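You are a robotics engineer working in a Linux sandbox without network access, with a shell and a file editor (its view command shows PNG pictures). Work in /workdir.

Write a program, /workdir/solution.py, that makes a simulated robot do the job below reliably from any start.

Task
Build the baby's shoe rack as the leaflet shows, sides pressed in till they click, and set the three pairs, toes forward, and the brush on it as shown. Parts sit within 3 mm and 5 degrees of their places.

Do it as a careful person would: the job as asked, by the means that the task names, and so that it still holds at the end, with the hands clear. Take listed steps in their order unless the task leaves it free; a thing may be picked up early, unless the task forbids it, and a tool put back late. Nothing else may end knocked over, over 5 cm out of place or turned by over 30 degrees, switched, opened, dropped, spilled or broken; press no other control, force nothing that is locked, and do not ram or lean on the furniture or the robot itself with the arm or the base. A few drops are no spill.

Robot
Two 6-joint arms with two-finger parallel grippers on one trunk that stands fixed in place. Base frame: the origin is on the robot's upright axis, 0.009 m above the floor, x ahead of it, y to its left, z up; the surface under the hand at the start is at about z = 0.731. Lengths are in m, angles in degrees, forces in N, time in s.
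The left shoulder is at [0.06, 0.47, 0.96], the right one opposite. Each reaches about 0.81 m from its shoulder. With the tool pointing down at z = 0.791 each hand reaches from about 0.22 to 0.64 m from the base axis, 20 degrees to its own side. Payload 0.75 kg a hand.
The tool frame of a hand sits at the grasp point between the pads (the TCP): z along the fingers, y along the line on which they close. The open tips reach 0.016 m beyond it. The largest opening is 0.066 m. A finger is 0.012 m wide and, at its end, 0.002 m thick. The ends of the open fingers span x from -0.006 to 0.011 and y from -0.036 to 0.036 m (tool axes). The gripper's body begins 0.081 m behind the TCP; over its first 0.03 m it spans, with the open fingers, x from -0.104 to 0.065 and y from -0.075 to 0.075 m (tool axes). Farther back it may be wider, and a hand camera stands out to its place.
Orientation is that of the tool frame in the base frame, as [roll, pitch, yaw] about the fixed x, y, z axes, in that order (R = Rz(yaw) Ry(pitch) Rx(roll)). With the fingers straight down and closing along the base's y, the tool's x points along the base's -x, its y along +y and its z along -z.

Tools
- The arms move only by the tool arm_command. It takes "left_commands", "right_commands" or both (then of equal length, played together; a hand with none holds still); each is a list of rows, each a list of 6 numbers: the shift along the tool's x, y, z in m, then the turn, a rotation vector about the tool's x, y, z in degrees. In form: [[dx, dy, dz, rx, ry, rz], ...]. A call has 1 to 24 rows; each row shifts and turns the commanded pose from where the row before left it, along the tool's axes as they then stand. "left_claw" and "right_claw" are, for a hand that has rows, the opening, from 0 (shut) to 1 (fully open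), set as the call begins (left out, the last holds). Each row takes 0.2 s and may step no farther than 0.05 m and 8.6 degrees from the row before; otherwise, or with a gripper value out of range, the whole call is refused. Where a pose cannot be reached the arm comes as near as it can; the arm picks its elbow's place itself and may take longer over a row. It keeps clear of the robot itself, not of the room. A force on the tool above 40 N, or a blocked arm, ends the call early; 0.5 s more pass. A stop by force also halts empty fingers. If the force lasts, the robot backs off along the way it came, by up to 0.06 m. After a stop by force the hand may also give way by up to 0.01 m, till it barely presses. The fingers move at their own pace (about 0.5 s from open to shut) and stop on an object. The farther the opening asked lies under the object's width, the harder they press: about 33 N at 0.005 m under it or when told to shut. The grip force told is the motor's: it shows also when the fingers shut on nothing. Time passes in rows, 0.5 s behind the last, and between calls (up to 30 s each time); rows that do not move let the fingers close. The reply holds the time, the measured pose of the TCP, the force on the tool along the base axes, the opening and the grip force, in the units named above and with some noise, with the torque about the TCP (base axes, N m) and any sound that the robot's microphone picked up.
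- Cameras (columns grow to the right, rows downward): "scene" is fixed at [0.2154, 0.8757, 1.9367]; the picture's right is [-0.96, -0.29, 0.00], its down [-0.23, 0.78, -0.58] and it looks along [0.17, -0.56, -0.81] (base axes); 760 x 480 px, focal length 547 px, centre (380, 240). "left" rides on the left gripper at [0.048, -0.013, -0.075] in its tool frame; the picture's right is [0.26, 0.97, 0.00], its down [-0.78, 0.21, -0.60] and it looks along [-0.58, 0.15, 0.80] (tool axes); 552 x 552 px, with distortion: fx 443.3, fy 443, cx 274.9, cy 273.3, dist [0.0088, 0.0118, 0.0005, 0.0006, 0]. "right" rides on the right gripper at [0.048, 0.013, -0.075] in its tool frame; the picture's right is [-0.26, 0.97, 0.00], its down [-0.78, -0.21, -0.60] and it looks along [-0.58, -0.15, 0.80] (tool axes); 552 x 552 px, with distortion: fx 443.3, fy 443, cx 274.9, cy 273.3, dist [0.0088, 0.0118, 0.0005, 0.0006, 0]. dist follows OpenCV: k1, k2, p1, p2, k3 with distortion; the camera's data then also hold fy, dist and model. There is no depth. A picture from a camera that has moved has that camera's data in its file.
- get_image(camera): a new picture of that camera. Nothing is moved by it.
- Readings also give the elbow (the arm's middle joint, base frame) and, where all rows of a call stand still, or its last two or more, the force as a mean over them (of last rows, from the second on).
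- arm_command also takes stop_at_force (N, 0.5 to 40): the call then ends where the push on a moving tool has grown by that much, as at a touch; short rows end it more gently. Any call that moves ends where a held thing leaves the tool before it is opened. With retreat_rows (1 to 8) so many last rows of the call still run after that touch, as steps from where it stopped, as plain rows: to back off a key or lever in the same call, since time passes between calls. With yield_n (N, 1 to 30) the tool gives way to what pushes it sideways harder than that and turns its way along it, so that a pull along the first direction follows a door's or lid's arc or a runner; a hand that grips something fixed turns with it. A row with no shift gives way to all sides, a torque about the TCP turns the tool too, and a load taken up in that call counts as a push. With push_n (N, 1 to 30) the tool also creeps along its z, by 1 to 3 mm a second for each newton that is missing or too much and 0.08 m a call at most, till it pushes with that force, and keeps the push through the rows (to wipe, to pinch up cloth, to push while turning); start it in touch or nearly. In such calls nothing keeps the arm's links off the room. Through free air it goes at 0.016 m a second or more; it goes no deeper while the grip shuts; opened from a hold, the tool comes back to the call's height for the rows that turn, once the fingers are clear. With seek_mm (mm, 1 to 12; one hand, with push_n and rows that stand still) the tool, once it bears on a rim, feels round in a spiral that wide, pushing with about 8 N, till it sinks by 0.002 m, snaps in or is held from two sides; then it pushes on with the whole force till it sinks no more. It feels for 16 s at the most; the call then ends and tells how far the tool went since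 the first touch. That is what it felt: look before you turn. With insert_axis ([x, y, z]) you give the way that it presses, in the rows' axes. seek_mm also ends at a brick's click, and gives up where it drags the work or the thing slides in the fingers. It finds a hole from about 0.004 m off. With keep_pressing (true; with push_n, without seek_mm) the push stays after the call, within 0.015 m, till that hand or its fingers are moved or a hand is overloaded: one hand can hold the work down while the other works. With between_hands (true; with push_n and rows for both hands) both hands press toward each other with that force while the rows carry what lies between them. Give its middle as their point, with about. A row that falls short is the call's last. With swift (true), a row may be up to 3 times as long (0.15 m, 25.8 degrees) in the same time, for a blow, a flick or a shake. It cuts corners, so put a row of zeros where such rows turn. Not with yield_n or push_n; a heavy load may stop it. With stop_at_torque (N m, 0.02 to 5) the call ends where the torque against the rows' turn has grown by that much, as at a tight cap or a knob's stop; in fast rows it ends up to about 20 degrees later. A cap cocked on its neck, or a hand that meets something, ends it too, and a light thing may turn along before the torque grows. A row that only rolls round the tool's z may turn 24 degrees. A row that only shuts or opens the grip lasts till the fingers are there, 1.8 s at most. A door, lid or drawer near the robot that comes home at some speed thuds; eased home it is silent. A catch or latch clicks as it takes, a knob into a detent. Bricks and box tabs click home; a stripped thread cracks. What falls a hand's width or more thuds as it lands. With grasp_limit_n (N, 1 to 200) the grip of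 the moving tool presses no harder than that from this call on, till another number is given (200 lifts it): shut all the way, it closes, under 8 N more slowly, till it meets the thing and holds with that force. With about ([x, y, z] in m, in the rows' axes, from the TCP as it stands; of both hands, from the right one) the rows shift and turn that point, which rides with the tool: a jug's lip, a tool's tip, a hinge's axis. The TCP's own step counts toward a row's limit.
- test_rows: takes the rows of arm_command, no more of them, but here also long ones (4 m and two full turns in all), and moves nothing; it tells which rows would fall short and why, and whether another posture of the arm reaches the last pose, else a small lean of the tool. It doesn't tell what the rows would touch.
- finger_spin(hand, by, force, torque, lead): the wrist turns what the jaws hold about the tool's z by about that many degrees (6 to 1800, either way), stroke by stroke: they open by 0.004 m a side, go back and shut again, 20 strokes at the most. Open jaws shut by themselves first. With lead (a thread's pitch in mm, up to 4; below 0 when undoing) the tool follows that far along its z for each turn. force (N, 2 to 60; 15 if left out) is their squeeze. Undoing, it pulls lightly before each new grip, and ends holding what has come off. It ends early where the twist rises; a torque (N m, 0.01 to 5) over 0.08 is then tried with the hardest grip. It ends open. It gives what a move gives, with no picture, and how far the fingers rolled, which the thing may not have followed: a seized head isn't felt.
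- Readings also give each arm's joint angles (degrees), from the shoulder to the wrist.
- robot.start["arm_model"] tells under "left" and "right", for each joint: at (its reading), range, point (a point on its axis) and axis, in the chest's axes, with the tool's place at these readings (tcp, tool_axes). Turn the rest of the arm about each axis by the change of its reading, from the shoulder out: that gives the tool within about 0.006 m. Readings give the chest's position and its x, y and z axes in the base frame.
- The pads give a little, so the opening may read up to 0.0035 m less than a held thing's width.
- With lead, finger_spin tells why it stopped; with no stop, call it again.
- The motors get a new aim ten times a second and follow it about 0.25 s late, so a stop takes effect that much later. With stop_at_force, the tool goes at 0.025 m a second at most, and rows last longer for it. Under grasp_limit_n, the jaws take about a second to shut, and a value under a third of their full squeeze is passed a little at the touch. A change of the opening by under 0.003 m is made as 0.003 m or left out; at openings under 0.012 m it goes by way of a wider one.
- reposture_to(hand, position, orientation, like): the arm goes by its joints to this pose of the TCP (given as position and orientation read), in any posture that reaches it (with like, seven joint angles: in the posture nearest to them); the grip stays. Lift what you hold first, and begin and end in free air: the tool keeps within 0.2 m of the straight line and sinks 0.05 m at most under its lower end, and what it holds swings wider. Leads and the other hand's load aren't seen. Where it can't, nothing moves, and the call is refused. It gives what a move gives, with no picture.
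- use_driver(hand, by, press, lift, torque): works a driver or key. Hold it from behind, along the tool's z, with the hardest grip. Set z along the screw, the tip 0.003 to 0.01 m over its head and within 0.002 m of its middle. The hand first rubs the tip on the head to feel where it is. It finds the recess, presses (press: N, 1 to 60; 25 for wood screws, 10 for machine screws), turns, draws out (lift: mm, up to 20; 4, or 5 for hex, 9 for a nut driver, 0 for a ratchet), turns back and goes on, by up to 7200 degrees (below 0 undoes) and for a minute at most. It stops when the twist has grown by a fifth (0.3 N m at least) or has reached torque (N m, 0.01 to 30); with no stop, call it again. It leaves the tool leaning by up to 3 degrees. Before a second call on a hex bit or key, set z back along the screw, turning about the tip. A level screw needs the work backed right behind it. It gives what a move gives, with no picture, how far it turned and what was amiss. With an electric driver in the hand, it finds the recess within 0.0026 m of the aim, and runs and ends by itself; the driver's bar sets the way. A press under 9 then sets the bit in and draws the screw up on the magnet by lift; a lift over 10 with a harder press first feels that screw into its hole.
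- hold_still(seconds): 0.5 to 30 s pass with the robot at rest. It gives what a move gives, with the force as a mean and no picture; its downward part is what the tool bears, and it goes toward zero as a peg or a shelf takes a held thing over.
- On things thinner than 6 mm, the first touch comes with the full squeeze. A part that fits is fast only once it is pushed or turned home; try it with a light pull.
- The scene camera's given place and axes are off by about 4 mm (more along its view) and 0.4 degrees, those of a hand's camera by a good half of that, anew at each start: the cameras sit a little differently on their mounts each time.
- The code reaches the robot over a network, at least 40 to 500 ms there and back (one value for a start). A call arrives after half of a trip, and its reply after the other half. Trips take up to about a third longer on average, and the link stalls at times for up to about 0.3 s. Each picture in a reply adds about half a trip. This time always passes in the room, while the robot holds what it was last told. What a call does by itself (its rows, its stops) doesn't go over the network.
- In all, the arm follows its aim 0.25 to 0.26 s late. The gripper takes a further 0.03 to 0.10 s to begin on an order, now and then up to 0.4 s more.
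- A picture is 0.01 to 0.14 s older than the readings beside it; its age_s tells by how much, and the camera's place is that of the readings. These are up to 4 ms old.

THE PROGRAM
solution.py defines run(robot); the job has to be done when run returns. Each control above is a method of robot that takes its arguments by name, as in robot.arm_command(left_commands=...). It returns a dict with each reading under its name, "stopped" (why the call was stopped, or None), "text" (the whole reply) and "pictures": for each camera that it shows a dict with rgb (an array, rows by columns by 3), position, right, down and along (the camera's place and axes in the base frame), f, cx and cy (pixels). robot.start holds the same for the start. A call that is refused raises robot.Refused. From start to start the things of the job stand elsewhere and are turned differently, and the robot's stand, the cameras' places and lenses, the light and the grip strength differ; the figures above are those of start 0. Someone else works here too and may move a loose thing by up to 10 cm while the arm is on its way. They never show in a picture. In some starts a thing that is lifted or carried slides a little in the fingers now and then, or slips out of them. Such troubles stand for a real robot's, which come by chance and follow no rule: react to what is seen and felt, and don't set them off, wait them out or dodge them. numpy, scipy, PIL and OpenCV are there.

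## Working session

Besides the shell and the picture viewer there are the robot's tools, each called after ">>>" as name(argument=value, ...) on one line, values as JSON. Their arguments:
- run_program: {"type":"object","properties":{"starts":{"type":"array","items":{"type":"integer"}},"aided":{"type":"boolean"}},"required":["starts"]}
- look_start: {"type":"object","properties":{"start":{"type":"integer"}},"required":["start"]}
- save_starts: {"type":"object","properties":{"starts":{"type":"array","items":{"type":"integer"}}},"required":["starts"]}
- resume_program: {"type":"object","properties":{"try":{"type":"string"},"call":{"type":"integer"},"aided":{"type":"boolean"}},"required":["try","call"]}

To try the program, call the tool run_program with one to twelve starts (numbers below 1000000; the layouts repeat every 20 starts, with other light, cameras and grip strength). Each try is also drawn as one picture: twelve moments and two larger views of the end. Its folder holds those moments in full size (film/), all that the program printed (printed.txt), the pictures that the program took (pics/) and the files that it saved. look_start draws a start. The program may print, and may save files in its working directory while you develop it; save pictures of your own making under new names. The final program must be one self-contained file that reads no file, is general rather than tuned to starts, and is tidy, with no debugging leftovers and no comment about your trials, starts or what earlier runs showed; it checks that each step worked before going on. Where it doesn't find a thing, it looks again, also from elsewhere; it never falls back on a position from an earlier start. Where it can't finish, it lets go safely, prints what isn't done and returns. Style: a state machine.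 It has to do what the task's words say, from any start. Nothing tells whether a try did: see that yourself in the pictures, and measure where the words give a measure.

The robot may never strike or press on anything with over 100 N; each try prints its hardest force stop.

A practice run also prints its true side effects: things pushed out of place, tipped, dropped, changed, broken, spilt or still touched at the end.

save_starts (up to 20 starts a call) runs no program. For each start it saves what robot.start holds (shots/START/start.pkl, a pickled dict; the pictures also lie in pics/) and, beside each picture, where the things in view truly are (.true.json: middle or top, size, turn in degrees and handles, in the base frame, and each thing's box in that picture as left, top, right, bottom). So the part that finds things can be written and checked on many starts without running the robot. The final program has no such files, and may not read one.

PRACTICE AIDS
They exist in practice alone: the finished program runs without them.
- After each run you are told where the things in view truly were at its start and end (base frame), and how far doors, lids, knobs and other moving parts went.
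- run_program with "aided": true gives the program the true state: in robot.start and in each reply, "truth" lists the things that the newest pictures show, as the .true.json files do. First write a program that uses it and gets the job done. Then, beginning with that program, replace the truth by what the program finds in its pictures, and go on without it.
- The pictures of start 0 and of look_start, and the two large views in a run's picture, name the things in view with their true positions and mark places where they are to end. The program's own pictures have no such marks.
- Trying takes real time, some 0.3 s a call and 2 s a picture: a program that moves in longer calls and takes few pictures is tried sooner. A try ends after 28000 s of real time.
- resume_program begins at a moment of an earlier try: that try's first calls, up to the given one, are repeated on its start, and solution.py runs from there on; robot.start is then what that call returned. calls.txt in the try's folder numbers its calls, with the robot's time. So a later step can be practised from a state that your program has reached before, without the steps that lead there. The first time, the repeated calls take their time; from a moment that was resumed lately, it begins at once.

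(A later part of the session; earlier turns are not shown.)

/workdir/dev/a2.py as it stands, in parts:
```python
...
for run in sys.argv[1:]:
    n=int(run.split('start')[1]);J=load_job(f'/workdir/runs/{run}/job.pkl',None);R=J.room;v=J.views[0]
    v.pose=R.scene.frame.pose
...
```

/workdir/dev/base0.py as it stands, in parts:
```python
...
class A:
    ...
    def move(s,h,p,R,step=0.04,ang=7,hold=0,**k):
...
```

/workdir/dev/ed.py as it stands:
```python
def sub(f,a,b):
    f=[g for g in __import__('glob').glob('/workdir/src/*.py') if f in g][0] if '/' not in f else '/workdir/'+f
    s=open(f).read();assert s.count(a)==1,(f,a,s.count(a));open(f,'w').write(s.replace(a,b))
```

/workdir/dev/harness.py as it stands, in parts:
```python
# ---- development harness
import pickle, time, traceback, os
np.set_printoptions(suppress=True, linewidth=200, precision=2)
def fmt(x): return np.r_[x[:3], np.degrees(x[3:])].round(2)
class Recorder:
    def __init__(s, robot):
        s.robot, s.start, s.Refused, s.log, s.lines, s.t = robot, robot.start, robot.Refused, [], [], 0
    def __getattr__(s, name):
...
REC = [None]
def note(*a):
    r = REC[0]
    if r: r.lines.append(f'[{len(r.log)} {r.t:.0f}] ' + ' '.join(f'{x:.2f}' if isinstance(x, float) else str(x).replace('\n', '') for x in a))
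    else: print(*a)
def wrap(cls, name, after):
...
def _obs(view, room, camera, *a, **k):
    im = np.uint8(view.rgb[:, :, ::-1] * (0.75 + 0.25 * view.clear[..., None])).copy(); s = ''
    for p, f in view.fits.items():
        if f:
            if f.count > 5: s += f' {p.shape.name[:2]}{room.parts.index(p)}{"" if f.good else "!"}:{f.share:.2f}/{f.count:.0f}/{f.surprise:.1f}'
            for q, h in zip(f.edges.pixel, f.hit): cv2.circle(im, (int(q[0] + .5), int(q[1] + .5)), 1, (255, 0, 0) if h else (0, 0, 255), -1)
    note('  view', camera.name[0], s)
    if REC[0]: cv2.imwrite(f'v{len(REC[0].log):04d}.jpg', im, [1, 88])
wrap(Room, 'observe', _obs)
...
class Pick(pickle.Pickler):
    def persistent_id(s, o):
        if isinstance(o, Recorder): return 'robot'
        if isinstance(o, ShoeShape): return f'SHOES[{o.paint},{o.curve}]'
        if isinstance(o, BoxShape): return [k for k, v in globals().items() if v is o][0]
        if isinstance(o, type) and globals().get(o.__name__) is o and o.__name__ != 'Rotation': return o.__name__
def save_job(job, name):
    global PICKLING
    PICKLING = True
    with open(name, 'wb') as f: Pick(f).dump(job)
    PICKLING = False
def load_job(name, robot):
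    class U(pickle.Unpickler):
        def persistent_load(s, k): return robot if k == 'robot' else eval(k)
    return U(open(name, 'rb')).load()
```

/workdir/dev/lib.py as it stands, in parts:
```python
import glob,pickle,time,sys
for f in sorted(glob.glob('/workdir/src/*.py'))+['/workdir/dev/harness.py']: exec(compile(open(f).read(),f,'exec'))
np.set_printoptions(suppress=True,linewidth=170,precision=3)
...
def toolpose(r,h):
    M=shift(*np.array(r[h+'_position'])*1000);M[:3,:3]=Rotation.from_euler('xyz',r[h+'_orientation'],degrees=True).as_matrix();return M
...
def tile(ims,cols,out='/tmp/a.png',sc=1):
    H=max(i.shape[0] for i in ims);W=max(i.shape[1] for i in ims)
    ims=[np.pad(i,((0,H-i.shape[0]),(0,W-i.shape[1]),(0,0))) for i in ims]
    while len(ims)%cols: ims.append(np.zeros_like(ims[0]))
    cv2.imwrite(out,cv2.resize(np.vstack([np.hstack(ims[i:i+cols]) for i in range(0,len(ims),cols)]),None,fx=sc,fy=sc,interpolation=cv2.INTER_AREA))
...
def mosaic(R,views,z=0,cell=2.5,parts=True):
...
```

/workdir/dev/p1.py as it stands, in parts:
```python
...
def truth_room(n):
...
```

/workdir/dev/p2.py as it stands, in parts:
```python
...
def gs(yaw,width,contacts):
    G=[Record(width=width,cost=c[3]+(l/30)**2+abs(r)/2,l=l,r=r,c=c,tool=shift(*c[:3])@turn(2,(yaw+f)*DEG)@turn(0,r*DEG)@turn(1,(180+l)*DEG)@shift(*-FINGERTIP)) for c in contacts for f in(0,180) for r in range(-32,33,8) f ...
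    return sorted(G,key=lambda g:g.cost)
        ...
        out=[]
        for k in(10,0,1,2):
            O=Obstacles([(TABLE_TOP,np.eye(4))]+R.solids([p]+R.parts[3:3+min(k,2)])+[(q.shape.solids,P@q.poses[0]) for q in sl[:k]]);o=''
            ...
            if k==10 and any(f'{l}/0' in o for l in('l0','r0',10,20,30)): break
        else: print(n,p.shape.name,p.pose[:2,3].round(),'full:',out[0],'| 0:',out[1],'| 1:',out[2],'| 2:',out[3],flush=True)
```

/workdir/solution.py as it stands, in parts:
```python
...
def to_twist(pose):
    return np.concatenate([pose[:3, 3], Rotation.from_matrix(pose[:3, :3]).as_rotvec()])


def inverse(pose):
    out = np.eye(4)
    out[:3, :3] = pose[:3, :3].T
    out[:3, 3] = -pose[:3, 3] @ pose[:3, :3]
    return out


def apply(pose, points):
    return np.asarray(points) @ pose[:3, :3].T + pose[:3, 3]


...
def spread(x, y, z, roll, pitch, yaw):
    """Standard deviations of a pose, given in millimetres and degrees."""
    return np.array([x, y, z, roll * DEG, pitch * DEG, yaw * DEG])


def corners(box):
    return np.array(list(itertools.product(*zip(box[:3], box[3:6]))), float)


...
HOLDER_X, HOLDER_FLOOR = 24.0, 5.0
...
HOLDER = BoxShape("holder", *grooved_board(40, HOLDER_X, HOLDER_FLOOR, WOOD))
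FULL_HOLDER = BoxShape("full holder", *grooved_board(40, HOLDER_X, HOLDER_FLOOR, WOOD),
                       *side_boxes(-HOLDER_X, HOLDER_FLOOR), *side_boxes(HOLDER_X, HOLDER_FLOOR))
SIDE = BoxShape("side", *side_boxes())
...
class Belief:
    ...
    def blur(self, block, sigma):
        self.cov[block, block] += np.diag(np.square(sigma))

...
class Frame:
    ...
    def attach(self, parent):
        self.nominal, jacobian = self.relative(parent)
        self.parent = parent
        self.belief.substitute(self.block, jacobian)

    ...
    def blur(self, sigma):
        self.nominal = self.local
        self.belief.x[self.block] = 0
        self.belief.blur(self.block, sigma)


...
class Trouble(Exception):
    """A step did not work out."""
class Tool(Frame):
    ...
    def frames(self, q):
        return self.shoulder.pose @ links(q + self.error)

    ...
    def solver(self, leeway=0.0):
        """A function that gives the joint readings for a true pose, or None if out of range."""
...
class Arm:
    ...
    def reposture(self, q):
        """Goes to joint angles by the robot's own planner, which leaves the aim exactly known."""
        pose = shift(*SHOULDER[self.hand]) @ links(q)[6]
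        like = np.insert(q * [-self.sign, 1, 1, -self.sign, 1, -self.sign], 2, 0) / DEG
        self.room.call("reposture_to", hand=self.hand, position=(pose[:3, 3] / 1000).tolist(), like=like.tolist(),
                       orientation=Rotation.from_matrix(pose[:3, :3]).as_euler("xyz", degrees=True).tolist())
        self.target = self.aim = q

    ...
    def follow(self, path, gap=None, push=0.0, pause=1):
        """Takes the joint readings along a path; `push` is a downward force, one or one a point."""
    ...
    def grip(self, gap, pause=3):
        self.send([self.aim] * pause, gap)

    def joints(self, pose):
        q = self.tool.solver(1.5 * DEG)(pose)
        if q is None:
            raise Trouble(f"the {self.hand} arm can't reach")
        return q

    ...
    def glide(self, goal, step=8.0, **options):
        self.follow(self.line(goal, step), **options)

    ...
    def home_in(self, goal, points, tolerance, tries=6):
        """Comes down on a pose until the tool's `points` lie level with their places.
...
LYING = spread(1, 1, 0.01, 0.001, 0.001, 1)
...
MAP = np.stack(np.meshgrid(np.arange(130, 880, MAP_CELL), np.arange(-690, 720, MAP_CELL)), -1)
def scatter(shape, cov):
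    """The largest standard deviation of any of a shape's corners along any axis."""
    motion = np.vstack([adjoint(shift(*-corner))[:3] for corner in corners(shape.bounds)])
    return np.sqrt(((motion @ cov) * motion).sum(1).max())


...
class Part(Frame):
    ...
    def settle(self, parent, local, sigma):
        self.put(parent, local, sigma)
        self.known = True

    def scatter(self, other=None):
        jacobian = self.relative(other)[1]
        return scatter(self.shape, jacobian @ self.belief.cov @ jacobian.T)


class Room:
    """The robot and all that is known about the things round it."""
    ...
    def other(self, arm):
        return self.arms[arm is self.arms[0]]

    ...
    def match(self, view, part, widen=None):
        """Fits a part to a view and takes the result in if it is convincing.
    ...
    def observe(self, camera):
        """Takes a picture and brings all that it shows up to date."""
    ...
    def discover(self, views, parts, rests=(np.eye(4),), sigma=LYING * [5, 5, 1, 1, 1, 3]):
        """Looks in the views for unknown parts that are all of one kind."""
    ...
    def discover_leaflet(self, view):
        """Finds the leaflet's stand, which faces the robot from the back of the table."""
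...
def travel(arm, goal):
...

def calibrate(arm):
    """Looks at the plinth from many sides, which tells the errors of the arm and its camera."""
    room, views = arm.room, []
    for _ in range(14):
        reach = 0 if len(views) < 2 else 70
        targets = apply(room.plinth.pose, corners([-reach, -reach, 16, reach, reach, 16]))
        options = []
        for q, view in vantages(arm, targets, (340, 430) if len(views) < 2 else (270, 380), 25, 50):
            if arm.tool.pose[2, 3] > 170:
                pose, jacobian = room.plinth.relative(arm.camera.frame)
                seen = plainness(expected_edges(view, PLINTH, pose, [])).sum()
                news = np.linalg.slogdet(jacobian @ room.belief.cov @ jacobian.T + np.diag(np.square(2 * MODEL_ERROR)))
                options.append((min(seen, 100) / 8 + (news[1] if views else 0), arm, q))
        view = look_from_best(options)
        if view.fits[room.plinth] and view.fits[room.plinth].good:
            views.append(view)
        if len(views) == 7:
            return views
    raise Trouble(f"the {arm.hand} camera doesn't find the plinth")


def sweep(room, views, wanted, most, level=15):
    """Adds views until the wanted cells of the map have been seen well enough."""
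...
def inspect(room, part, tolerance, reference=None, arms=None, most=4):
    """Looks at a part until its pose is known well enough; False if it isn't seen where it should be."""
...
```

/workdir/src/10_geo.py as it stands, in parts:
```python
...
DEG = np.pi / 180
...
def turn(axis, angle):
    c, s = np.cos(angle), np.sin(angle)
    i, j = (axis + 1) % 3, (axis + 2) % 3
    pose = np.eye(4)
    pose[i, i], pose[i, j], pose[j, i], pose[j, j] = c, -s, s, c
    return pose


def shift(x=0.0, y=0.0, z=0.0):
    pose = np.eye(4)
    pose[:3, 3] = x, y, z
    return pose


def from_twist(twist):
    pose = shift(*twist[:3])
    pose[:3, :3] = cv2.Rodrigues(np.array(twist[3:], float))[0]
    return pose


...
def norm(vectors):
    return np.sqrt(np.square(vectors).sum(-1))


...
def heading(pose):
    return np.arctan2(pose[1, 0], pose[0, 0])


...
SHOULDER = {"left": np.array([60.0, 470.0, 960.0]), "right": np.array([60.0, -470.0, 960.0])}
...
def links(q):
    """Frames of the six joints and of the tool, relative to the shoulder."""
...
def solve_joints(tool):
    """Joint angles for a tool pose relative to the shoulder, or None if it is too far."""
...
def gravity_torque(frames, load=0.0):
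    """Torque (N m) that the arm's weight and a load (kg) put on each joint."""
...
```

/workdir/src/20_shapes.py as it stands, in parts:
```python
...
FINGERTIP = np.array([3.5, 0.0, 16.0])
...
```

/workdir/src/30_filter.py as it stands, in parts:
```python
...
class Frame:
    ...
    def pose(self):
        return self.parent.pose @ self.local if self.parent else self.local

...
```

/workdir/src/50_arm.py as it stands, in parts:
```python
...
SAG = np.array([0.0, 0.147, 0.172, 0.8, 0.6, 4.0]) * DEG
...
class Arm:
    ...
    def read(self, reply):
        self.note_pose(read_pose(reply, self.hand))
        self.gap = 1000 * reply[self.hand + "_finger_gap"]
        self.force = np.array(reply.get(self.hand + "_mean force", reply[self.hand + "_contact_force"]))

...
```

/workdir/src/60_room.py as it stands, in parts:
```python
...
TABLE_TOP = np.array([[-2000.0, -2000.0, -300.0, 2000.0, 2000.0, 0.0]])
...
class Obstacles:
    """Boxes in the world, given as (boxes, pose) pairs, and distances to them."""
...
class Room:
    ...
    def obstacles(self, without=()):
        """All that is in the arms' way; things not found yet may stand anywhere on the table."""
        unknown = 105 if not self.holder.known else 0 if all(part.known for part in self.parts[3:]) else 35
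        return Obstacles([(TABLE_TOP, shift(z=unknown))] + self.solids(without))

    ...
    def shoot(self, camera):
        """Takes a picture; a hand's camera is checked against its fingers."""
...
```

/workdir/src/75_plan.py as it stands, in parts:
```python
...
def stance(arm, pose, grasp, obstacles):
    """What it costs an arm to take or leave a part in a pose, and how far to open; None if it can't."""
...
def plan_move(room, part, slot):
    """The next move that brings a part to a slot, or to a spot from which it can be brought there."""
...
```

```bash
cd /workdir/dev && python3 - <<'EOF'
s=open('p2.py').read()
s=s.replace("turn(2,(yaw+f)*DEG)@turn(0,r*DEG)@turn(1,(180+l)*DEG)@shift","(turn(2,(yaw+f+r)*DEG)@turn(1,(180+l)*DEG) if YAW else turn(2,(yaw+f)*DEG)@turn(1,(180+l)*DEG)@turn(0,r*DEG))@shift").replace("def gs","YAW=int(sys.argv.pop(1))\ndef gs").replace("range(-32,33,8)","range(-40,41,8)").replace("for k in(10,0,1,2)","for k in(10,0)").replace("""print(n,p.shape.name,p.pose[:2,3].round(),'full:',out[0],'| 0:',out[1],'| 1:',out[2],'| 2:',out[3],flush=True)""","print(n,p.shape.name,p.pose[:2,3].round(),'full:',out[0],'| 0:',out[1],flush=True)")
open('p2.py','w').write(s)
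EOF
(python3 p2.py 0 $(seq 0 19) > /tmp/o1 &  python3 p2.py 1 $(seq 0 19) > /tmp/o2; wait); paste /tmp/o1 <(sed 's/.*\]/  YAW/' /tmp/o2)
```

```text
0 slat [602. 113.] full: - | 0: l30/0 	  YAW full: l20/32  | 0: l30/0 
0 shoe [647. -98.] full: r40/0  | 0: r40/0 	  YAW full: r40/0  | 0: r40/0 
1 shoe [ 676. -115.] full: r40/16  | 0: r40/16 	  YAW full: r40/24  | 0: r40/24 
2 brush [629.  -1.] full: - | 0: l30/32 r50/0 	  YAW full: - | 0: l50/40 r50/0 
3 slat [630. 271.] full: l0/8  | 0: l0/8 	  YAW full: l10/16  | 0: l10/16 
3 slat [682.  87.] full: - | 0: -	  YAW full: - | 0: -
4 slat [647. 273.] full: l0/8  | 0: l0/8 	  YAW full: l20/24  | 0: l20/24 
4 brush [615.  39.] full: - | 0: l0/32 r50/0 	  YAW full: - | 0: r50/0 
5 slat [591.  95.] full: l10/16  | 0: l0/16 	  YAW full: l40/16  | 0: l40/16 
7 brush [581. -17.] full: l20/40 r40/16  | 0: l20/32 r30/0 	  YAW full: r40/24  | 0: l50/40 r30/0 
8 slat [667. 206.] full: l10/16  | 0: l10/16 	  YAW full: l40/16  | 0: l40/16 
8 shoe [627.  18.] full: - | 0: l40/8 	  YAW full: - | 0: l50/8 r50/40 
8 shoe [ 744. -306.] full: r40/8  | 0: r40/8 	  YAW full: r40/8  | 0: r40/8 
9 slat [734. 320.] full: l0/32  | 0: l0/32 	  YAW full: - | 0: -
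9 slat [661. 345.] full: l0/8  | 0: l0/8 	  YAW full: l20/16  | 0: l20/16 
9 brush [672. -55.] full: r50/8  | 0: r50/8 	  YAW full: r50/8  | 0: r50/8 
10 slat [209. 364.] full: l0/16  | 0: l0/16 	  YAW full: l30/32  | 0: l30/32 
10 shoe [640. -47.] full: - | 0: -	  YAW full: - | 0: -
11 brush [613. -60.] full: r30/16  | 0: r30/16 	  YAW full: r40/24  | 0: r40/24 
12 slat [212. 291.] full: l0/16  | 0: l0/16 	  YAW full: l30/32  | 0: l30/32 
12 brush [ 610. -178.] full: r0/8  | 0: r0/8 	  YAW full: r20/24  | 0: r20/24 
13 shoe [ 656. -327.] full: r0/8  | 0: r0/8 	  YAW full: r20/16  | 0: r20/16 
13 shoe [ 669. -130.] full: r40/8  | 0: r40/0 	  YAW full: r40/8  | 0: r40/0 
13 brush [ 711. -217.] full: r0/32  | 0: r0/32 	  YAW full: - | 0: -
14 slat [216. 377.] full: l0/8  | 0: l0/8 	  YAW full: l20/32  | 0: l40/24 
14 shoe [ 700. -195.] full: r40/0  | 0: r40/0 	  YAW full: r40/0  | 0: r40/0 
15 brush [589. -26.] full: r0/32  | 0: l40/0 r0/32 	  YAW full: - | 0: l40/0 
16 brush [665. -70.] full: - | 0: r40/0 	  YAW full: r50/24  | 0: r40/0 
17 shoe [642.  32.] full: - | 0: -	  YAW full: - | 0: l50/40 
18 shoe [ 767. -289.] full: - | 0: -	  YAW full: - | 0: -
18 brush [660.  64.] full: - | 0: l40/24 	  YAW full: - | 0: l60/24 
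```

```bash
cd /workdir/dev && cat > p3.py <<'EOF'
from p1 import *
ims=[]
for n,xy in((10,(640,-47)),(17,(642,32)),(18,(767,-289)),(18,(660,64)),(13,(711,-217)),(3,(682,87))):
    R=truth_room(n);p=min(R.parts,key=lambda p:norm(p.pose[:2,3]-xy));v=R.shoot(R.scene)
    yaw,w,cs={'shoe':(90,28.5,[(0,12,12),(0,27,12),(0,38,12),(0,-20,11),(0,12,18),(0,30,18)]),'brush':(90,22,[(0,0,18),(0,-32,18),(0,32,18)]),'slat':(0,16,[(x,0,8) for x in(-100,-65,65,100)])}[p.shape.name]
    for name,O in(('table',Obstacles([(TABLE_TOP,np.eye(4))])),('noleaf',R.obstacles([p,R.leaflet])),('all',R.obstacles([p]))):
        res=[]
        for c in cs:
            for a in R.arms:
                for r in sorted(range(-40,41,8),key=abs):
                    ok=[(abs(r),abs(l),a.hand[0],c) for l in range(-70,71,5) for f in(0,180) if stance(a,p.pose,Record(width=w,cost=0,tool=shift(*c)@turn(2,(yaw+f)*DEG)@turn(1,(180+l)*DEG)@turn(0,r*DEG)@shift(*-FINGERTIP)),O)]
                    if ok: res.append(min(ok));break
        print(n,p.shape.name,round(heading(p.pose)/DEG),name,sorted(res)[:3])
    ims.append(mosaic(R,[v],10)[40:,100:520])
tile(ims,3)
EOF
python3 p3.py
```

```text
10 shoe 30 table [(40, 0, 'r', (0, 12, 18)), (40, 5, 'r', (0, 30, 18))]
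10 shoe 30 noleaf []
10 shoe 30 all []
17 shoe -6 table [(24, 35, 'l', (0, 38, 12)), (24, 40, 'l', (0, 30, 18)), (32, 25, 'l', (0, 12, 18))]
17 shoe -6 noleaf [(24, 35, 'l', (0, 38, 12)), (24, 40, 'l', (0, 30, 18)), (32, 25, 'l', (0, 12, 18))]
17 shoe -6 all [(24, 35, 'l', (0, 38, 12)), (24, 40, 'l', (0, 30, 18)), (32, 25, 'l', (0, 12, 18))]
18 shoe -154 table []
18 shoe -154 noleaf []
18 shoe -154 all []
18 brush -179 table [(24, 25, 'l', (0, -32, 18)), (24, 40, 'l', (0, 0, 18)), (32, 50, 'l', (0, 32, 18))]
18 brush -179 noleaf [(24, 25, 'l', (0, -32, 18)), (24, 40, 'l', (0, 0, 18)), (40, 35, 'l', (0, 32, 18))]
18 brush -179 all [(24, 25, 'l', (0, -32, 18)), (24, 40, 'l', (0, 0, 18)), (40, 35, 'l', (0, 32, 18))]
13 brush -167 table [(32, 0, 'r', (0, 0, 18)), (32, 0, 'r', (0, 32, 18)), (32, 5, 'r', (0, -32, 18))]
13 brush -167 noleaf [(32, 0, 'r', (0, 0, 18)), (32, 0, 'r', (0, 32, 18)), (32, 5, 'r', (0, -32, 18))]
13 brush -167 all [(32, 0, 'r', (0, 0, 18)), (32, 0, 'r', (0, 32, 18)), (32, 5, 'r', (0, -32, 18))]
3 slat -96 table [(24, 25, 'l', (-100, 0, 8))]
3 slat -96 noleaf [(24, 25, 'l', (-100, 0, 8))]
3 slat -96 all [(24, 25, 'l', (-100, 0, 8))]
```

View /tmp/a.png

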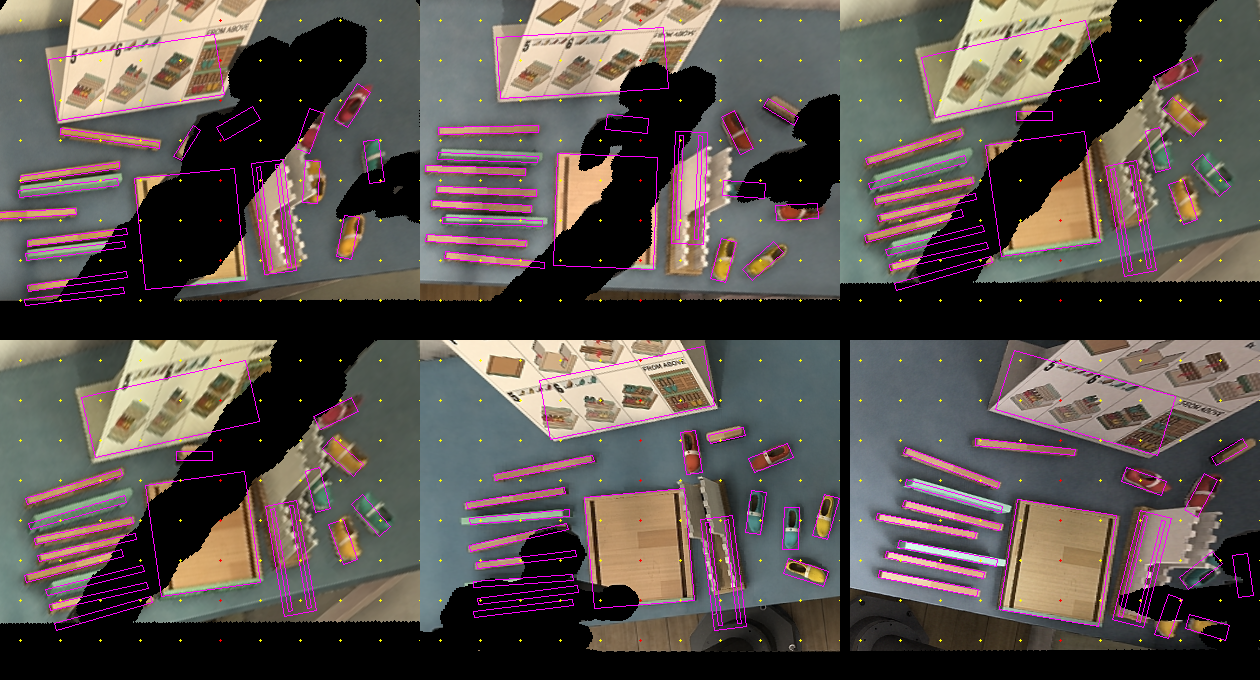

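```bash
cd /workdir && cat > src/80_skills.py <<'EOF'


# ------------------------------------------------------------------ skills

def rise(arm, height=APPROACH):
    """Goes straight up, as far as the arm can."""
    start, solve = arm.tool.frames(arm.target)[6], arm.tool.solver(DEG)
    path = [solve(shift(z=z) @ start) for z in height * np.array([0.04, 0.12, 0.25, 0.45, 0.7, 1])]
    arm.follow([arm.target] + [q for q in path if q is not None])


def check_hold(arm, grasp):
    if abs(arm.gap - grasp.width + 1) > 5:
        raise Trouble(f"the {arm.hand} hand doesn't hold the {arm.held.shape.name}")


def take(part, how):
    """From above a part: comes down round it and shuts the fingers on it."""
    arm, tool = how.arm, part.pose @ how.grasp.tool
    over = apply(part.pose, corners(part.shape.bounds))[:, 2].max() - apply(tool, FINGERTIP)[2] + 10
    arm.glide(shift(z=over) @ tool, 15, gap=how.gap)
    miss = arm.home_in(shift(z=over) @ tool, corners([-15, 0, 16, 20, 0, 16]), 0.6)
    arm.glide(tool, 6, pause=2)
    note("take", part.shape.name, "hover miss", miss[0], "at grasp", fmt(to_twist(inverse(tool) @ arm.tool.pose)), arm.force)
    part.attach(arm.tool)
    part.blur(spread(0.5, 1.5, 0.5, 1.5, 1, 1.5))
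    arm.held, part.slot = part, None
    arm.grip(0, 4)
    note("closed", arm.gap, fmt(to_twist(inverse(tool) @ arm.tool.pose)), arm.force)
    check_hold(arm, how.grasp)


def hold_over(arm, pose, height, tolerance):
    """Brings the held part right above a pose."""
    part = arm.held
    tool = shift(z=height) @ pose @ inverse(part.local)
    arm.glide(tool, 15, pause=0)
    return arm.home_in(tool, apply(part.local, corners(part.shape.bounds * [0.85, 0.95, 0, 0.85, 0.95, 0])), tolerance)


def lower(arm, pose, enough):
    """Lowers the held part to a pose, feeling round for the way in where it catches."""
    part, radius = arm.held, 0.0
    tool = pose @ inverse(part.local)

    def height():
        return apply(arm.tool.pose, FINGERTIP)[2] - apply(tool, FINGERTIP)[2]

    while height() > enough:
        before = height()
        level = max(before - 5.5, -1.5)
        if radius > 3.1:
            return False
        if radius:
            phases = np.linspace(0, 3 * np.pi, 16)
            swing = radius * np.sin(phases / 3) ** 0.4 * np.array([np.cos(phases), np.sin(phases)])
            arm.follow([arm.joints(shift(x, y, level) @ tool) for x, y in swing.T], pause=2)
        else:
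            arm.glide(shift(z=level) @ tool, 2.5, pause=2)
        note("lower", radius, level, "h", height(), fmt(to_twist(inverse(pose) @ part.pose)), arm.force)
        radius = 0.0 if height() < before - 1.5 else radius + 0.75
    return True


def press(arm):
    """Pushes straight down, harder and harder, until something clicks."""
    room, clicks = arm.room, arm.room.clicks
    for force in (8, 14, 20, 25, 30, 34):
        q = arm.tool.q
        arm.follow([q] * 2, push=force, pause=2)
        note("press", force, arm.force, fmt(to_twist(inverse(room.plinth.pose) @ arm.held.pose)), np.degrees(arm.aim - arm.tool.q))
        if room.clicks > clicks or arm.force[2] > 33:
            break
    arm.follow([arm.tool.q], pause=2)
    return room.clicks > clicks


def let_go(arm, gap, parent):
    part = arm.held
    part.attach(parent)
    part.blur(spread(1, 1, 1.5, 2, 2, 1))
    arm.follow([arm.tool.q], pause=1)
    arm.held = None
    arm.grip(gap, 4)
    rise(arm)
EOF
cat > src/90_job.py <<'EOF'


# --------------------------------------------------------------------- job

WORK_AREA = (MAP[..., 0] > 195) & (MAP[..., 0] < 770) & (np.abs(MAP[..., 1] - 10) < 550)


class Job:
    """The state machine: each state is a method that returns the name of the next one."""

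    def __init__(self, robot):
        self.room = Room(robot)
        self.views, self.move = [], None

    def start(self):
        for arm in self.room.arms:
            arm.reposture(arm.rest)
        self.overview = self.room.shoot(self.room.scene)
        return "find_plinth"

    def find_plinth(self):
        room, views = self.room, []
        room.discover([self.overview], [room.plinth], sigma=LYING * [8, 8, 1, 1, 1, 3])
        while not room.plinth.known and len(views) < 12:
            sweep(room, views, norm(MAP - [420, 30]) < 150 + 30 * len(views), 1)
            room.discover(views[-1:], [room.plinth], sigma=spread(20, 20, 20, 4, 4, 5))
        if not room.plinth.known:
            raise Trouble("the plinth isn't to be seen")
        pose, doubt = room.plinth.pose, 30 if views else 15
        note("plinth", len(views), pose[:3, 3], heading(pose) / DEG)
        room.plinth.settle(None, shift(*pose[:2, 3]) @ turn(2, heading(pose)), np.zeros(6))
        room.base.blur(spread(doubt, doubt, 0, 0, 0, doubt / 8))
        return "calibrate"

    def calibrate(self):
        room = self.room
        self.views = [view for arm in room.arms for view in calibrate(arm)[2:]]
        room.match(self.overview, room.plinth)
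        self.overview.pose = room.scene.frame.pose
        room.discover_leaflet(self.overview)
        note("leaflet", room.leaflet.known, room.leaflet.pose[:3, 3])
        return "survey"

    def survey(self):
        room = self.room
        views, self.views = sweep(room, self.views, WORK_AREA, 12), []
        if not room.holder.known:
            room.holder.shape = FULL_HOLDER
            room.discover(views, [room.holder])
            room.holder.shape = HOLDER
            for side, x in zip(room.parts[3:5], (-HOLDER_X, HOLDER_X)) if room.holder.known else ():
                side.settle(room.holder, shift(x, 0, HOLDER_FLOOR), spread(0.4, 0.6, 0.5, 0.05, 1, 0.1))
        missing = [part for part in room.parts[5:] if not part.known]
        for _, group in itertools.groupby(missing, lambda part: (part.shape.name, part.shape.paint)):
            room.discover(views, list(group))
        note("missing", [i for i, p in enumerate(room.parts) if not p.known])
        return "choose" if all(part.known for part in room.parts[3:]) else "survey"

    def choose(self):
        room = self.room
        filled = [part.slot for part in room.parts]
        slots = next(filter(None, ([slot for slot in step if slot not in filled] for step in STEPS)), None)
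        if not slots:
            return "finish"
        loose = [part for part in room.parts if not part.slot and any(slot.shape is part.shape for slot in slots)]
        middle = np.mean([part.pose[:3, 3] for part in loose], 0)
        self.slot = max(slots, key=lambda slot: norm((room.plinth.pose @ slot.poses[0])[:3, 3] - middle))
        moves = [plan_move(room, part, self.slot) for part in loose if part.shape is self.slot.shape]
        self.move = min(moves, key=lambda move: move.cost)
        if not self.move.take:
            raise Trouble(f"no way to move the {self.slot.shape.name}")
        return "pick"

    def pick(self):
        room, part, how = self.room, self.move.part, self.move.take
        arm = how.arm
        if not inspect(room, part, 0.5, arms=[arm], most=2):
            raise Trouble(f"the {part.shape.name} isn't where it was")
        travel(arm, arm.joints(shift(z=APPROACH) @ part.pose @ how.grasp.tool))
        fit = room.observe(arm.camera).fits[part]
        if fit and fit.absent:
            raise Trouble(f"the {part.shape.name} isn't where it was")
        take(part, how)
        return "carry"

    def carry(self):
        room, part, how = self.room, self.move.part, self.move.leave
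        arm = how.arm
        rise(arm)
        travel(arm, arm.joints(shift(z=APPROACH) @ how.pose @ how.grasp.tool))
        check_hold(arm, how.grasp)
        return "place"

    def place(self):
        room, part, how, slot = self.room, self.move.part, self.move.leave, self.move.slot
        arm, depth = how.arm, slot.depth if slot else 0
        arm.glide(shift(z=depth + 14) @ how.pose @ how.grasp.tool, 15)
        part.blur(spread(1, 0.1, 1, 0.2, 1.5, 0.2))
        seen = inspect(room, part, 0.3, room.plinth)
        note("in hand", seen, fmt(to_twist(how.grasp.tool @ part.local)), part.scatter(room.plinth))
        miss = hold_over(arm, how.pose, depth + 3, 0.35)
        room.observe(room.other(arm).camera)
        note("over", miss[[0, -1]], fmt(to_twist(inverse(how.pose) @ part.pose)))
        pressed = slot and part.shape is SIDE
        if not lower(arm, how.pose, 6 if pressed else 1):
            raise Trouble(f"the {part.shape.name} doesn't go in")
        if pressed:
            press(arm)
        let_go(arm, how.gap, room.plinth)
        part.slot = slot
        return "check"

    def check(self):
        room, part, how = self.room, self.move.part, self.move.leave
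        room.observe(how.arm.camera)
        room.observe(room.other(how.arm).camera)
        note("PLACED", part.shape.name, fmt(to_twist(inverse(how.pose) @ part.pose)), part.scatter(room.plinth))
        return "choose"

    def finish(self):
        for arm in self.room.arms:
            travel(arm, arm.rest)


def run(robot):
    job, state = Job(robot), "start"
    while state:
        state = getattr(job, state)()
EOF
cat > dev/run_dev.py <<'EOF'
def run(robot):
    rec = REC[0] = Recorder(robot)
    try:
        if RESUME:
            job, state = load_job('/workdir/runs/' + RESUME, rec), "choose"
            rec.base = int(RESUME[-8:-4])
        else: job, state = Job(rec), "start"
        n = 0
        while state:
            if state == "choose":
                save_job(job, f'job{rec.base + len(rec.log):04d}.pkl'); n += 1
                if n > MOVES: break
            state = getattr(job, state)()
            note('==', state, time.process_time(), *([job.move.part.shape.name, job.room.parts.index(job.move.part), job.move.take.arm.hand, 'lean', round(np.degrees(np.arccos(-job.move.take.grasp.tool[2, 2]))), 'cost', job.move.cost, bool(job.move.slot)] if state == 'pick' else []))
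    except Exception: print(traceback.format_exc()[-300:]); note(traceback.format_exc())
    finally:
        pickle.dump(rec.log, open('log.pkl', 'wb'))
EOF
python3 - <<'EOF'
import sys;sys.path.insert(0,'dev')
from ed import sub
sub('dev/harness.py',"s.log, s.lines, s.t = robot, robot.start, robot.Refused, [], [], 0","s.log, s.base, s.t = robot, robot.start, robot.Refused, [], 0, 0")
sub('dev/harness.py',"""r.lines.append(f'[{len(r.log)} {r.t:.0f}] ' + ' '.join(f'{x:.2f}' if isinstance(x, float) else str(x).replace('\\n', '') for x in a))""","""open('notes.txt', 'a').write(f'[{r.base + len(r.log)}] ' + re.sub(' +', ' ', ' '.join(f'{x:.2f}' if isinstance(x, float) else str(x).replace('\\n', '') for x in a)) + '\\n')""")
sub('dev/harness.py',"import pickle, time, traceback, os","import pickle, time, traceback, os, re")
sub('dev/harness.py',"f'v{len(REC[0].log):04d}.jpg'","f'v{REC[0].base + len(REC[0].log):04d}.jpg'")
sub('dev/harness.py',"        if isinstance(o, ShoeShape)","        if isinstance(o, Slot): return [f'STEPS[{i}][{j}]' for i, s in enumerate(STEPS) for j, q in enumerate(s) if q is o][0]\n        if isinstance(o, ShoeShape)")
EOF
cat > dev/mk.sh <<'EOF'
#!/bin/bash
# mk.sh MOVES [RESUME] [runner]
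cd /workdir; (cat src/*.py dev/harness.py; echo "MOVES=${1:-99}; RESUME='$2'"; cat dev/${3:-run_dev}.py) > solution.py; python3 -c "import solution"; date
EOF
chmod +x dev/mk.sh; dev/mk.sh 6
```

```text
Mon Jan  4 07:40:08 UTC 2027
```

>>> run_program(starts=[6])

```text
start 6: the program ran to its end; ended at 395 s after 163 calls; force stops 0; side effects: wr side1 is still touched; picture: runs/011_start6/film.png
truly, at the start (base frame, m): rack plinth middle [0.44, 0.016, 0.752], turned -81.0 degrees; rack slat middle [0.228, 0.302, 0.752], turned -85.0 degrees; rack slat middle [0.289, 0.282, 0.752], turned -86.0 degrees; rack slat middle [0.37, 0.336, 0.752], turned -82.0 degrees; heel rail middle [0.332, 0.286, 0.76], turned -83.0 degrees; rack slat middle [0.627, 0.303, 0.752], turned 88.0 degrees; rack slat middle [0.423, 0.309, 0.752], turned -91.0 degrees; rack slat middle [0.537, 0.352, 0.752], turned -88.0 degrees; heel rail middle [0.487, 0.358, 0.76], turned -83.0 degrees; pram shoe middle [0.629, -0.275, 0.758], turned 100.0 degrees; pram shoe middle [0.675, -0.382, 0.758], turned 106.0 degrees; pram shoe middle [0.35, -0.277, 0.758], turned 93.0 degrees; pram shoe middle [0.357, -0.355, 0.758], turned -96.0 degrees; pram shoe middle [0.524, -0.47, 0.758], turned 93.0 degrees; pram shoe middle [0.478, -0.297, 0.758], turned -22.0 degrees; small shoe brush middle [0.663, -0.162, 0.757], turned -51.0 degrees
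truly, at the end (base frame, m): rack plinth middle [0.44, 0.016, 0.752], turned -81.0 degrees; rack slat middle [0.228, 0.302, 0.752], turned -85.0 degrees; rack slat middle [0.289, 0.282, 0.752], turned -86.0 degrees; rack slat middle [0.37, 0.336, 0.752], turned -82.0 degrees; heel rail middle [0.332, 0.286, 0.76], turned -83.0 degrees; rack slat middle [0.627, 0.303, 0.752], turned 88.0 degrees; rack slat middle [0.423, 0.309, 0.752], turned -91.0 degrees; rack slat middle [0.537, 0.352, 0.752], turned -88.0 degrees; heel rail middle [0.487, 0.358, 0.76], turned -83.0 degrees; pram shoe middle [0.629, -0.275, 0.758], turned 100.0 degrees; pram shoe middle [0.675, -0.382, 0.758], turned 106.0 degrees; pram shoe middle [0.35, -0.277, 0.758], turned 93.0 degrees; pram shoe middle [0.357, -0.355, 0.758], turned -96.0 degrees; pram shoe middle [0.524, -0.47, 0.758], turned 93.0 degrees; pram shoe middle [0.478, -0.297, 0.758], turned -22.0 degrees; small shoe brush middle [0.663, -0.162, 0.757], turned -51.0 degrees
om_best(options).fits[part]
          ~~~~~~~~~~~~~~^^^^^^^^^
  File "solution.py", line 1207, in look_from_best
    travel(arm, q)
    ~~~~~~^^^^^^^^
  File "solution.py", line 1158, in travel
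    raise Trouble(f"no free way for the {arm.hand} arm")
<run_path>.Trouble: no free way for the left arm
```

```bash
cd /workdir; sed -n '/missing/,$p' runs/011_start6/notes.txt | cut -c1-260 | head -80
```

```text
[65] missing []
[65] == choose 11.48
[65] == pick 12.53 side 3 right lean 10 cost 3.73 False
[68]  view r pl0:0.98/124/0.6 sh18:0.93/42/0.8 sl5!:0.89/9/0.7 ra12!:0.97/8/0.2 sl10:0.86/21/0.3 sl8:0.96/33/0.2 ho1:0.97/60/0.5 si3:0.97/101/2.0 si4:0.97/61/1.6
[70]  view r pl0:0.98/10/0.6 ho1:1.00/41/1.1 si3:0.95/32/1.2 si4:0.97/64/1.2 sh18:0.67/21/0.5 br19:0.87/58/0.4 sh16:0.95/59/0.6
[75] take side hover miss [0.43 0.23 1.21] at grasp [-0.26 0.15 2.8 -0.23 0.08 -0.37] [0.89 0.52 0.61]
[76] closed 9.20 [-0.1 0.07 3.13 -0.23 0.08 -0.38] [1.01 0.01 0.91]
[76] == carry 12.88
[79] == place 12.95
[82]  view l pl0:1.00/69/1.4 si4:0.98/68/2.5 ho1:0.76/38/0.6 sh16:0.76/49/1.1 sh15:0.90/52/0.9 sh14!:1.00/6/0.3 sh17:0.94/18/0.6 si3:0.98/90/0.9
[84]  view l pl0:1.00/39/1.0 si3:0.97/94/0.6 si4:0.97/58/1.0 br19:0.95/45/1.5 ho1:0.90/40/0.8 sh16:0.91/51/0.7 sh15:0.92/76/1.1 sh17!:0.61/18/0.3 sh13!:0.33/18/1.7
[86]  view l pl0:1.00/64/0.9 si3:0.99/62/1.8 si4:0.97/39/0.6 ho1:0.93/60/0.3 sh14:0.80/15/1.6
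[88]  view l pl0:0.97/78/1.5 si3:0.97/85/0.3 si4:0.99/53/0.2 ho1:1.00/35/0.5 sh14:0.88/46/0.8 sh13:0.71/38/0.9
[88] in hand True [-0.21 1.06 3.42 0.34 0.08 -0.14] 0.32
[96]  view l pl0:0.97/76/0.8 si3:0.97/88/0.8 ho1:1.00/37/0.5 si4:0.97/53/0.3 sh14:0.91/46/0.5 sh13:0.66/38/0.5
[96] over [[-1.67 -1.57 -2.59] [-1.81 -1.08 -1.78]] [-0.79 2.08 0.83 0.2 0.6 -0.12]
[99] == check 13.69
[100]  view r pl0:0.99/32/0.9 ra12!:0.96/7/0.3 si3:0.99/32/0.7
[101]  view l pl0:0.97/76/0.7 ho1:0.99/45/0.3 si4:0.98/53/0.3 sh14:0.93/46/0.3 si3:0.97/118/1.3 sh13:0.68/38/0.4
[101] PLACED side [-0.42 1.75 1.05 0.21 0.24 -0.11] 0.52
[101] == choose 13.81
[101] == pick 14.41 side 3 left lean 10 cost 0.11 True
[103]  view l pl0:1.00/22/1.1 si3:0.99/104/1.4 ho1:0.92/36/1.0 si4:0.86/65/0.4 sh16:0.88/27/0.7 sh15:0.83/48/1.2 sh13:0.64/47/1.5
[107]  view l pl0:0.97/68/2.3 si3:1.00/33/1.4 ho1:0.97/14/1.7
[112] take side hover miss [ 0.23 0.46 -1.01] at grasp [ 0.36 -0.37 0.39 -0.13 -0.1 -0.34] [ 0.2 -0.76 0.82]
[113] closed 9.20 [-0.04 -1.3 1.41 0.37 -0.2 -0.34] [-1.55 1.87 1.08]
[113] == carry 14.71
[116] == place 14.77
[119]  view r pl0:1.00/18/0.9 sl5:1.00/20/0.7 ra12!:1.00/10/0.5 sl6:0.99/36/0.4 sl9:1.00/53/0.3 ra11:0.99/56/0.3 sl7:1.00/32/0.1 si3:0.98/72/1.6
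[121]  view r pl0:1.00/38/0.5 br19:0.98/14/1.4 si3:0.96/37/1.7 sl9!:1.00/6/1.0 ra11:0.97/23/0.8 sl5:0.96/57/0.6 sl7:1.00/24/0.5
[124]  view r pl0:0.95/112/0.5 si3:0.97/97/0.8 sl5:0.94/12/0.6 sl6:1.00/13/1.5 sl8:0.99/56/1.3 sl10:0.98/44/0.5 ra12:0.99/42/0.4
[126]  view r pl0:1.00/20/0.5 si3:0.99/96/0.3 sl9:1.00/28/0.5 sl8:0.95/33/0.4 ra12:1.00/56/0.4 sl10:1.00/30/0.7 sl5:0.96/20/0.7 sl6:1.00/32/0.6 ra11:1.00/35/0.2
[126] in hand True [-0.7 -1.4 1.28 -0.56 0.51 -0.11] 0.27
[134]  view r pl0:1.00/12/0.3 si3:0.99/98/1.2 sl9:1.00/31/0.5 sl8:0.95/33/0.3 ra12:1.00/64/0.3 sl6:1.00/34/0.4 ra11:1.00/34/0.3 sl10:0.96/36/0.3 sl5:0.98/22/0.6
[134] over [[ 0.19 -0.72 -0.01] [ 0.13 -0.2 0.92]] [ 0.5 0.09 13.38 0.22 -0.31 0.13]
[135] lower 0.00 8.01 h 9.56 [-1.13 -0.73 9.61 -0.08 0.09 0.05] [-0.8 1.11 1.4 ]
[136] lower 0.00 4.06 h 4.65 [-1.49 1.3 4.7 -0.08 -0.01 0.26] [-0.9 1.62 1.81]
[137] press 8 [ 0.89 -0.49 3.43] [-106.96 1.63 9.35 -0.18 -0. 0.25] [ 0.22 -0.15 -0.25 0.08 0.27 0.27]
[138] press 14 [-0.6 -0.67 14.72] [-106.29 1.92 9.21 -0.08 -0.19 0.19] [ 0.31 1.31 -0.21 0.3 0.25 0.27]
[139] press 20 [ 0.03 -0.39 18.94] [-105.6 2.53 9.06 0.02 -0.39 0.23] [0.27 1.46 0.45 0.54 0.02 0.34]
[140] press 25 [ 0.25 -0.8 21.94] [-105.44 2.69 8.91 0.12 -0.49 0.24] [ 0.31 1.86 0.63 0.66 -0.06 0.36]
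[141] press 30 [ 0.29 -1.38 24.08] [-105.72 2.72 8.91 0.12 -0.48 0.14] [ 0.3 1.99 1.19 0.82 -0.43 0.27]
[142] press 34 [ 1.47 -2.35 25.19] [-106.41 2.86 6.15 0.42 -0.39 0.1 ] [0.39 2.57 0.79 0.76 0.22 0.4 ]
[146] == check 15.83
[147]  view l pl0:1.00/34/1.5 sl6!:1.00/6/0.4 sl9:1.00/12/0.4 sl5:0.97/16/0.8 si3:0.95/33/1.8
[148]  view r pl0:0.97/31/1.3 ra12:1.00/68/0.6 sl10:0.95/41/0.7 sl8:0.95/33/0.6 sl6:1.00/34/0.5 ra11:1.00/49/0.3 sl9:1.00/34/0.3 si3:0.97/108/3.6 sl7:0.97/18/0.4 sl5:0.99/46/0.6
[148] PLACED side [-0.45 0.55 0.75 -0.05 0.64 -0.07] 0.44
[148] == choose 15.96
[148] == pick 16.05 side 4 right lean 10 cost 0.11 True
[150]  view r pl0:0.96/50/0.7 ho1:1.00/64/0.4 si4:0.95/88/1.1 sh18:0.96/28/1.1 br19:0.98/54/0.7 sh16!:0.61/18/0.8 sh14:0.79/33/1.4 sl5:0.97/8/0.7
[152]  view r pl0!:1.00/5/0.4 si4:0.93/27/0.8 ho1:1.00/24/0.7 br19:0.95/43/0.6 sh18:0.86/56/1.5 sh16:0.89/63/0.5
[157] take side hover miss [ 0.47 -0.17 0.12] at grasp [-0.57 0.56 -0.06 -0.21 0.19 0.02] [0.44 0.11 0.99]
[158] closed 9.20 [-0.74 0.46 -0.1 0.13 0. 0.11] [0.38 0.02 1.19]
[158] == carry 16.38
[160] == place 16.40
[163]  view l pl0:0.99/22/2.9 ho1:0.96/40/2.6 br19:0.93/45/1.7 sh14:1.00/17/0.5 sh18!:0.00/15/0.1 si4:0.85/56/0.4
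[163] Traceback (most recent call last): File "solution.py", line 1671, in run state = getattr(job, state)() File "solution.py", line 1573, in place seen = inspect(room, part, 0.3, room.plinth) File "solution.py", line 1261, in inspect fit = look_from_best(opt
```

```bash
cd /workdir/dev && cat > j1.py <<'EOF'
from lib import *
L=pickle.load(open(f'/workdir/runs/{sys.argv[1]}/log.pkl','rb'));aim={};last={}
for i,(n,k,r) in enumerate(L,1):
    if n=='reposture_to':
        M=shift(*np.array(k['position'])*1e3);M[:3,:3]=Rotation.from_euler('xyz',k['orientation'],degrees=True).as_matrix();aim[k['hand']]=M
    if n=='arm_command':
        h='left' if 'left_commands' in k else 'right'
        for row in k[h+'_commands']: aim[h]=aim[h]@from_twist(np.array(row)*spread(1000,1000,1000,1,1,1))
        qa=solve_joints(shift(*-SHOULDER[h])@aim[h]);q=solve_joints(shift(*-SHOULDER[h])@toolpose(r,h))
        if any(int(a)<=i<=int(b) for a,b in (x.split('-') for x in sys.argv[2:])): print(i,h[0],len(k[h+'_commands']),'q',np.degrees(q).round(2),'aim-q+sag',np.degrees(qa-q+SAG*gravity_torque(links(q),.12)).round(2),round(r['t'],1))
    if 'lick' in r['text'] or 'heard' in r['text']: print(i,r['text'][-300:],r.keys())
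EOF
python3 j1.py 011_start6 71-75 89-97 127-143
```

```text
71 r 3 q [34.89 44.65 57.57  8.59 85.09 33.39] aim-q+sag [ 0.44  0.89  0.27 -0.31  0.15  0.08] 191.5
72 r 9 q [34.95 44.61 57.72  8.36 85.23 33.75] aim-q+sag [ 0.38  0.93  0.12  0.06  0.   -0.27] 194.2
73 r 9 q [35.28 45.2  56.75  8.17 85.5  33.84] aim-q+sag [ 0.19  0.61  0.68  0.2  -0.11 -0.4 ] 196.9
74 r 9 q [34.99 44.93 56.96  8.55 85.67 33.55] aim-q+sag [ 0.4   0.71  0.74 -0.11 -0.35 -0.16] 199.6
75 r 8 q [35.04 47.14 60.12  8.6  80.27 32.79] aim-q+sag [ 0.35  0.63  0.09 -0.11  0.42  0.17] 202.1
89 r 1 q [  56.44   50.05   51.65   -3.87   69.32 -133.48] aim-q+sag [-0.28  0.53  0.99 -0.12 -0.56  0.16] 234.9
90 r 9 q [  56.18   50.06   52.33   -3.7    68.76 -133.64] aim-q+sag [ 0.47  0.52  0.31 -0.28 -0.    0.32] 237.6
91 r 9 q [  56.4    49.9    52.     -3.83   68.92 -133.33] aim-q+sag [ 0.43  0.53  0.6  -0.26 -0.13  0.19] 240.2
92 r 9 q [  56.39   49.71   52.43   -3.83   68.69 -133.33] aim-q+sag [ 0.42  0.72  0.32 -0.24  0.04  0.12] 242.9
93 r 9 q [  56.32   49.66   52.41   -3.59   68.8  -133.48] aim-q+sag [ 0.48  0.85  0.28 -0.48 -0.03  0.21] 245.6
94 r 9 q [  56.45   49.74   52.5    -3.94   68.86 -133.51] aim-q+sag [ 0.36  0.89  0.14 -0.22 -0.09  0.25] 248.2
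95 r 9 q [  56.59   50.17   52.16   -4.13   69.22 -133.09] aim-q+sag [ 0.18  0.53  0.39  0.04 -0.49 -0.15] 250.9
97 r 2 q [  56.61   50.19   52.07   -4.14   69.14 -133.08] aim-q+sag [ 0.29  0.65 -0.44 -0.14  0.09  0.05] 252.8
127 l 1 q [-36.51  48.6   54.06  -8.55  86.29 -44.26] aim-q+sag [ 0.32  0.93  0.01 -0.17 -0.15  0.45] 325.1
128 l 9 q [-36.56  48.65  54.24  -8.56  85.91 -44.27] aim-q+sag [ 0.37  0.94 -0.17 -0.25  0.23  0.46] 327.8
129 l 9 q [-36.6   49.1   53.45  -8.49  86.58 -43.97] aim-q+sag [ 0.39  0.62  0.46 -0.31 -0.39  0.41] 330.5
130 l 9 q [-36.46  48.68  54.65  -8.67  85.5  -44.  ] aim-q+sag [ 0.26  0.87 -0.42 -0.15  0.37  0.42] 333.1
131 l 9 q [-36.57  48.86  53.68  -8.53  86.28 -44.14] aim-q+sag [ 0.32  0.73  0.3  -0.25 -0.21  0.55] 335.8
132 l 9 q [-36.55  48.87  54.07  -8.55  86.   -43.76] aim-q+sag [ 0.29  0.69  0.09 -0.23 -0.08  0.22] 338.4
133 l 9 q [-36.58  48.36  54.73  -8.61  85.38 -44.06] aim-q+sag [ 0.31  1.15 -0.56 -0.17  0.53  0.4 ] 341.1
135 l 4 q [-36.56  48.83  54.66  -8.53  85.49 -43.99] aim-q+sag [ 0.25  1.22 -0.49 -0.19  0.08  0.42] 343.4
136 l 4 q [-36.33  49.31  54.69  -8.61  84.91 -43.88] aim-q+sag [ 0.02  0.99 -0.24 -0.14  0.12  0.38] 345.1
137 l 4 q [-36.24  49.48  54.66  -8.66  84.86 -43.76] aim-q+sag [0.22 1.19 0.37 0.14 0.21 0.27] 346.8
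138 l 4 q [-36.24  49.41  54.81  -8.72  84.59 -43.65] aim-q+sag [0.31 2.65 0.41 0.36 0.2  0.27] 348.4
139 l 4 q [-36.21  49.37  54.89  -8.8   84.34 -43.6 ] aim-q+sag [ 0.27  2.8   1.07  0.6  -0.03  0.34] 350.1
140 l 4 q [-36.21  49.24  55.13  -8.8   84.08 -43.58] aim-q+sag [ 0.31  3.2   1.25  0.72 -0.12  0.36] 351.8
141 l 4 q [-36.2   49.23  55.17  -8.79  84.09 -43.48] aim-q+sag [ 0.3   3.34  1.81  0.89 -0.48  0.27] 353.5
142 l 4 q [-36.28  49.1   55.87  -8.53  83.35 -43.5 ] aim-q+sag [0.39 3.91 1.41 0.82 0.16 0.4 ] 355.2
143 l 4 q [-36.31  49.23  55.71  -8.6   83.46 -43.52] aim-q+sag [ 0.09 -0.36 -0.04  0.19  0.1   0.34] 356.9
```

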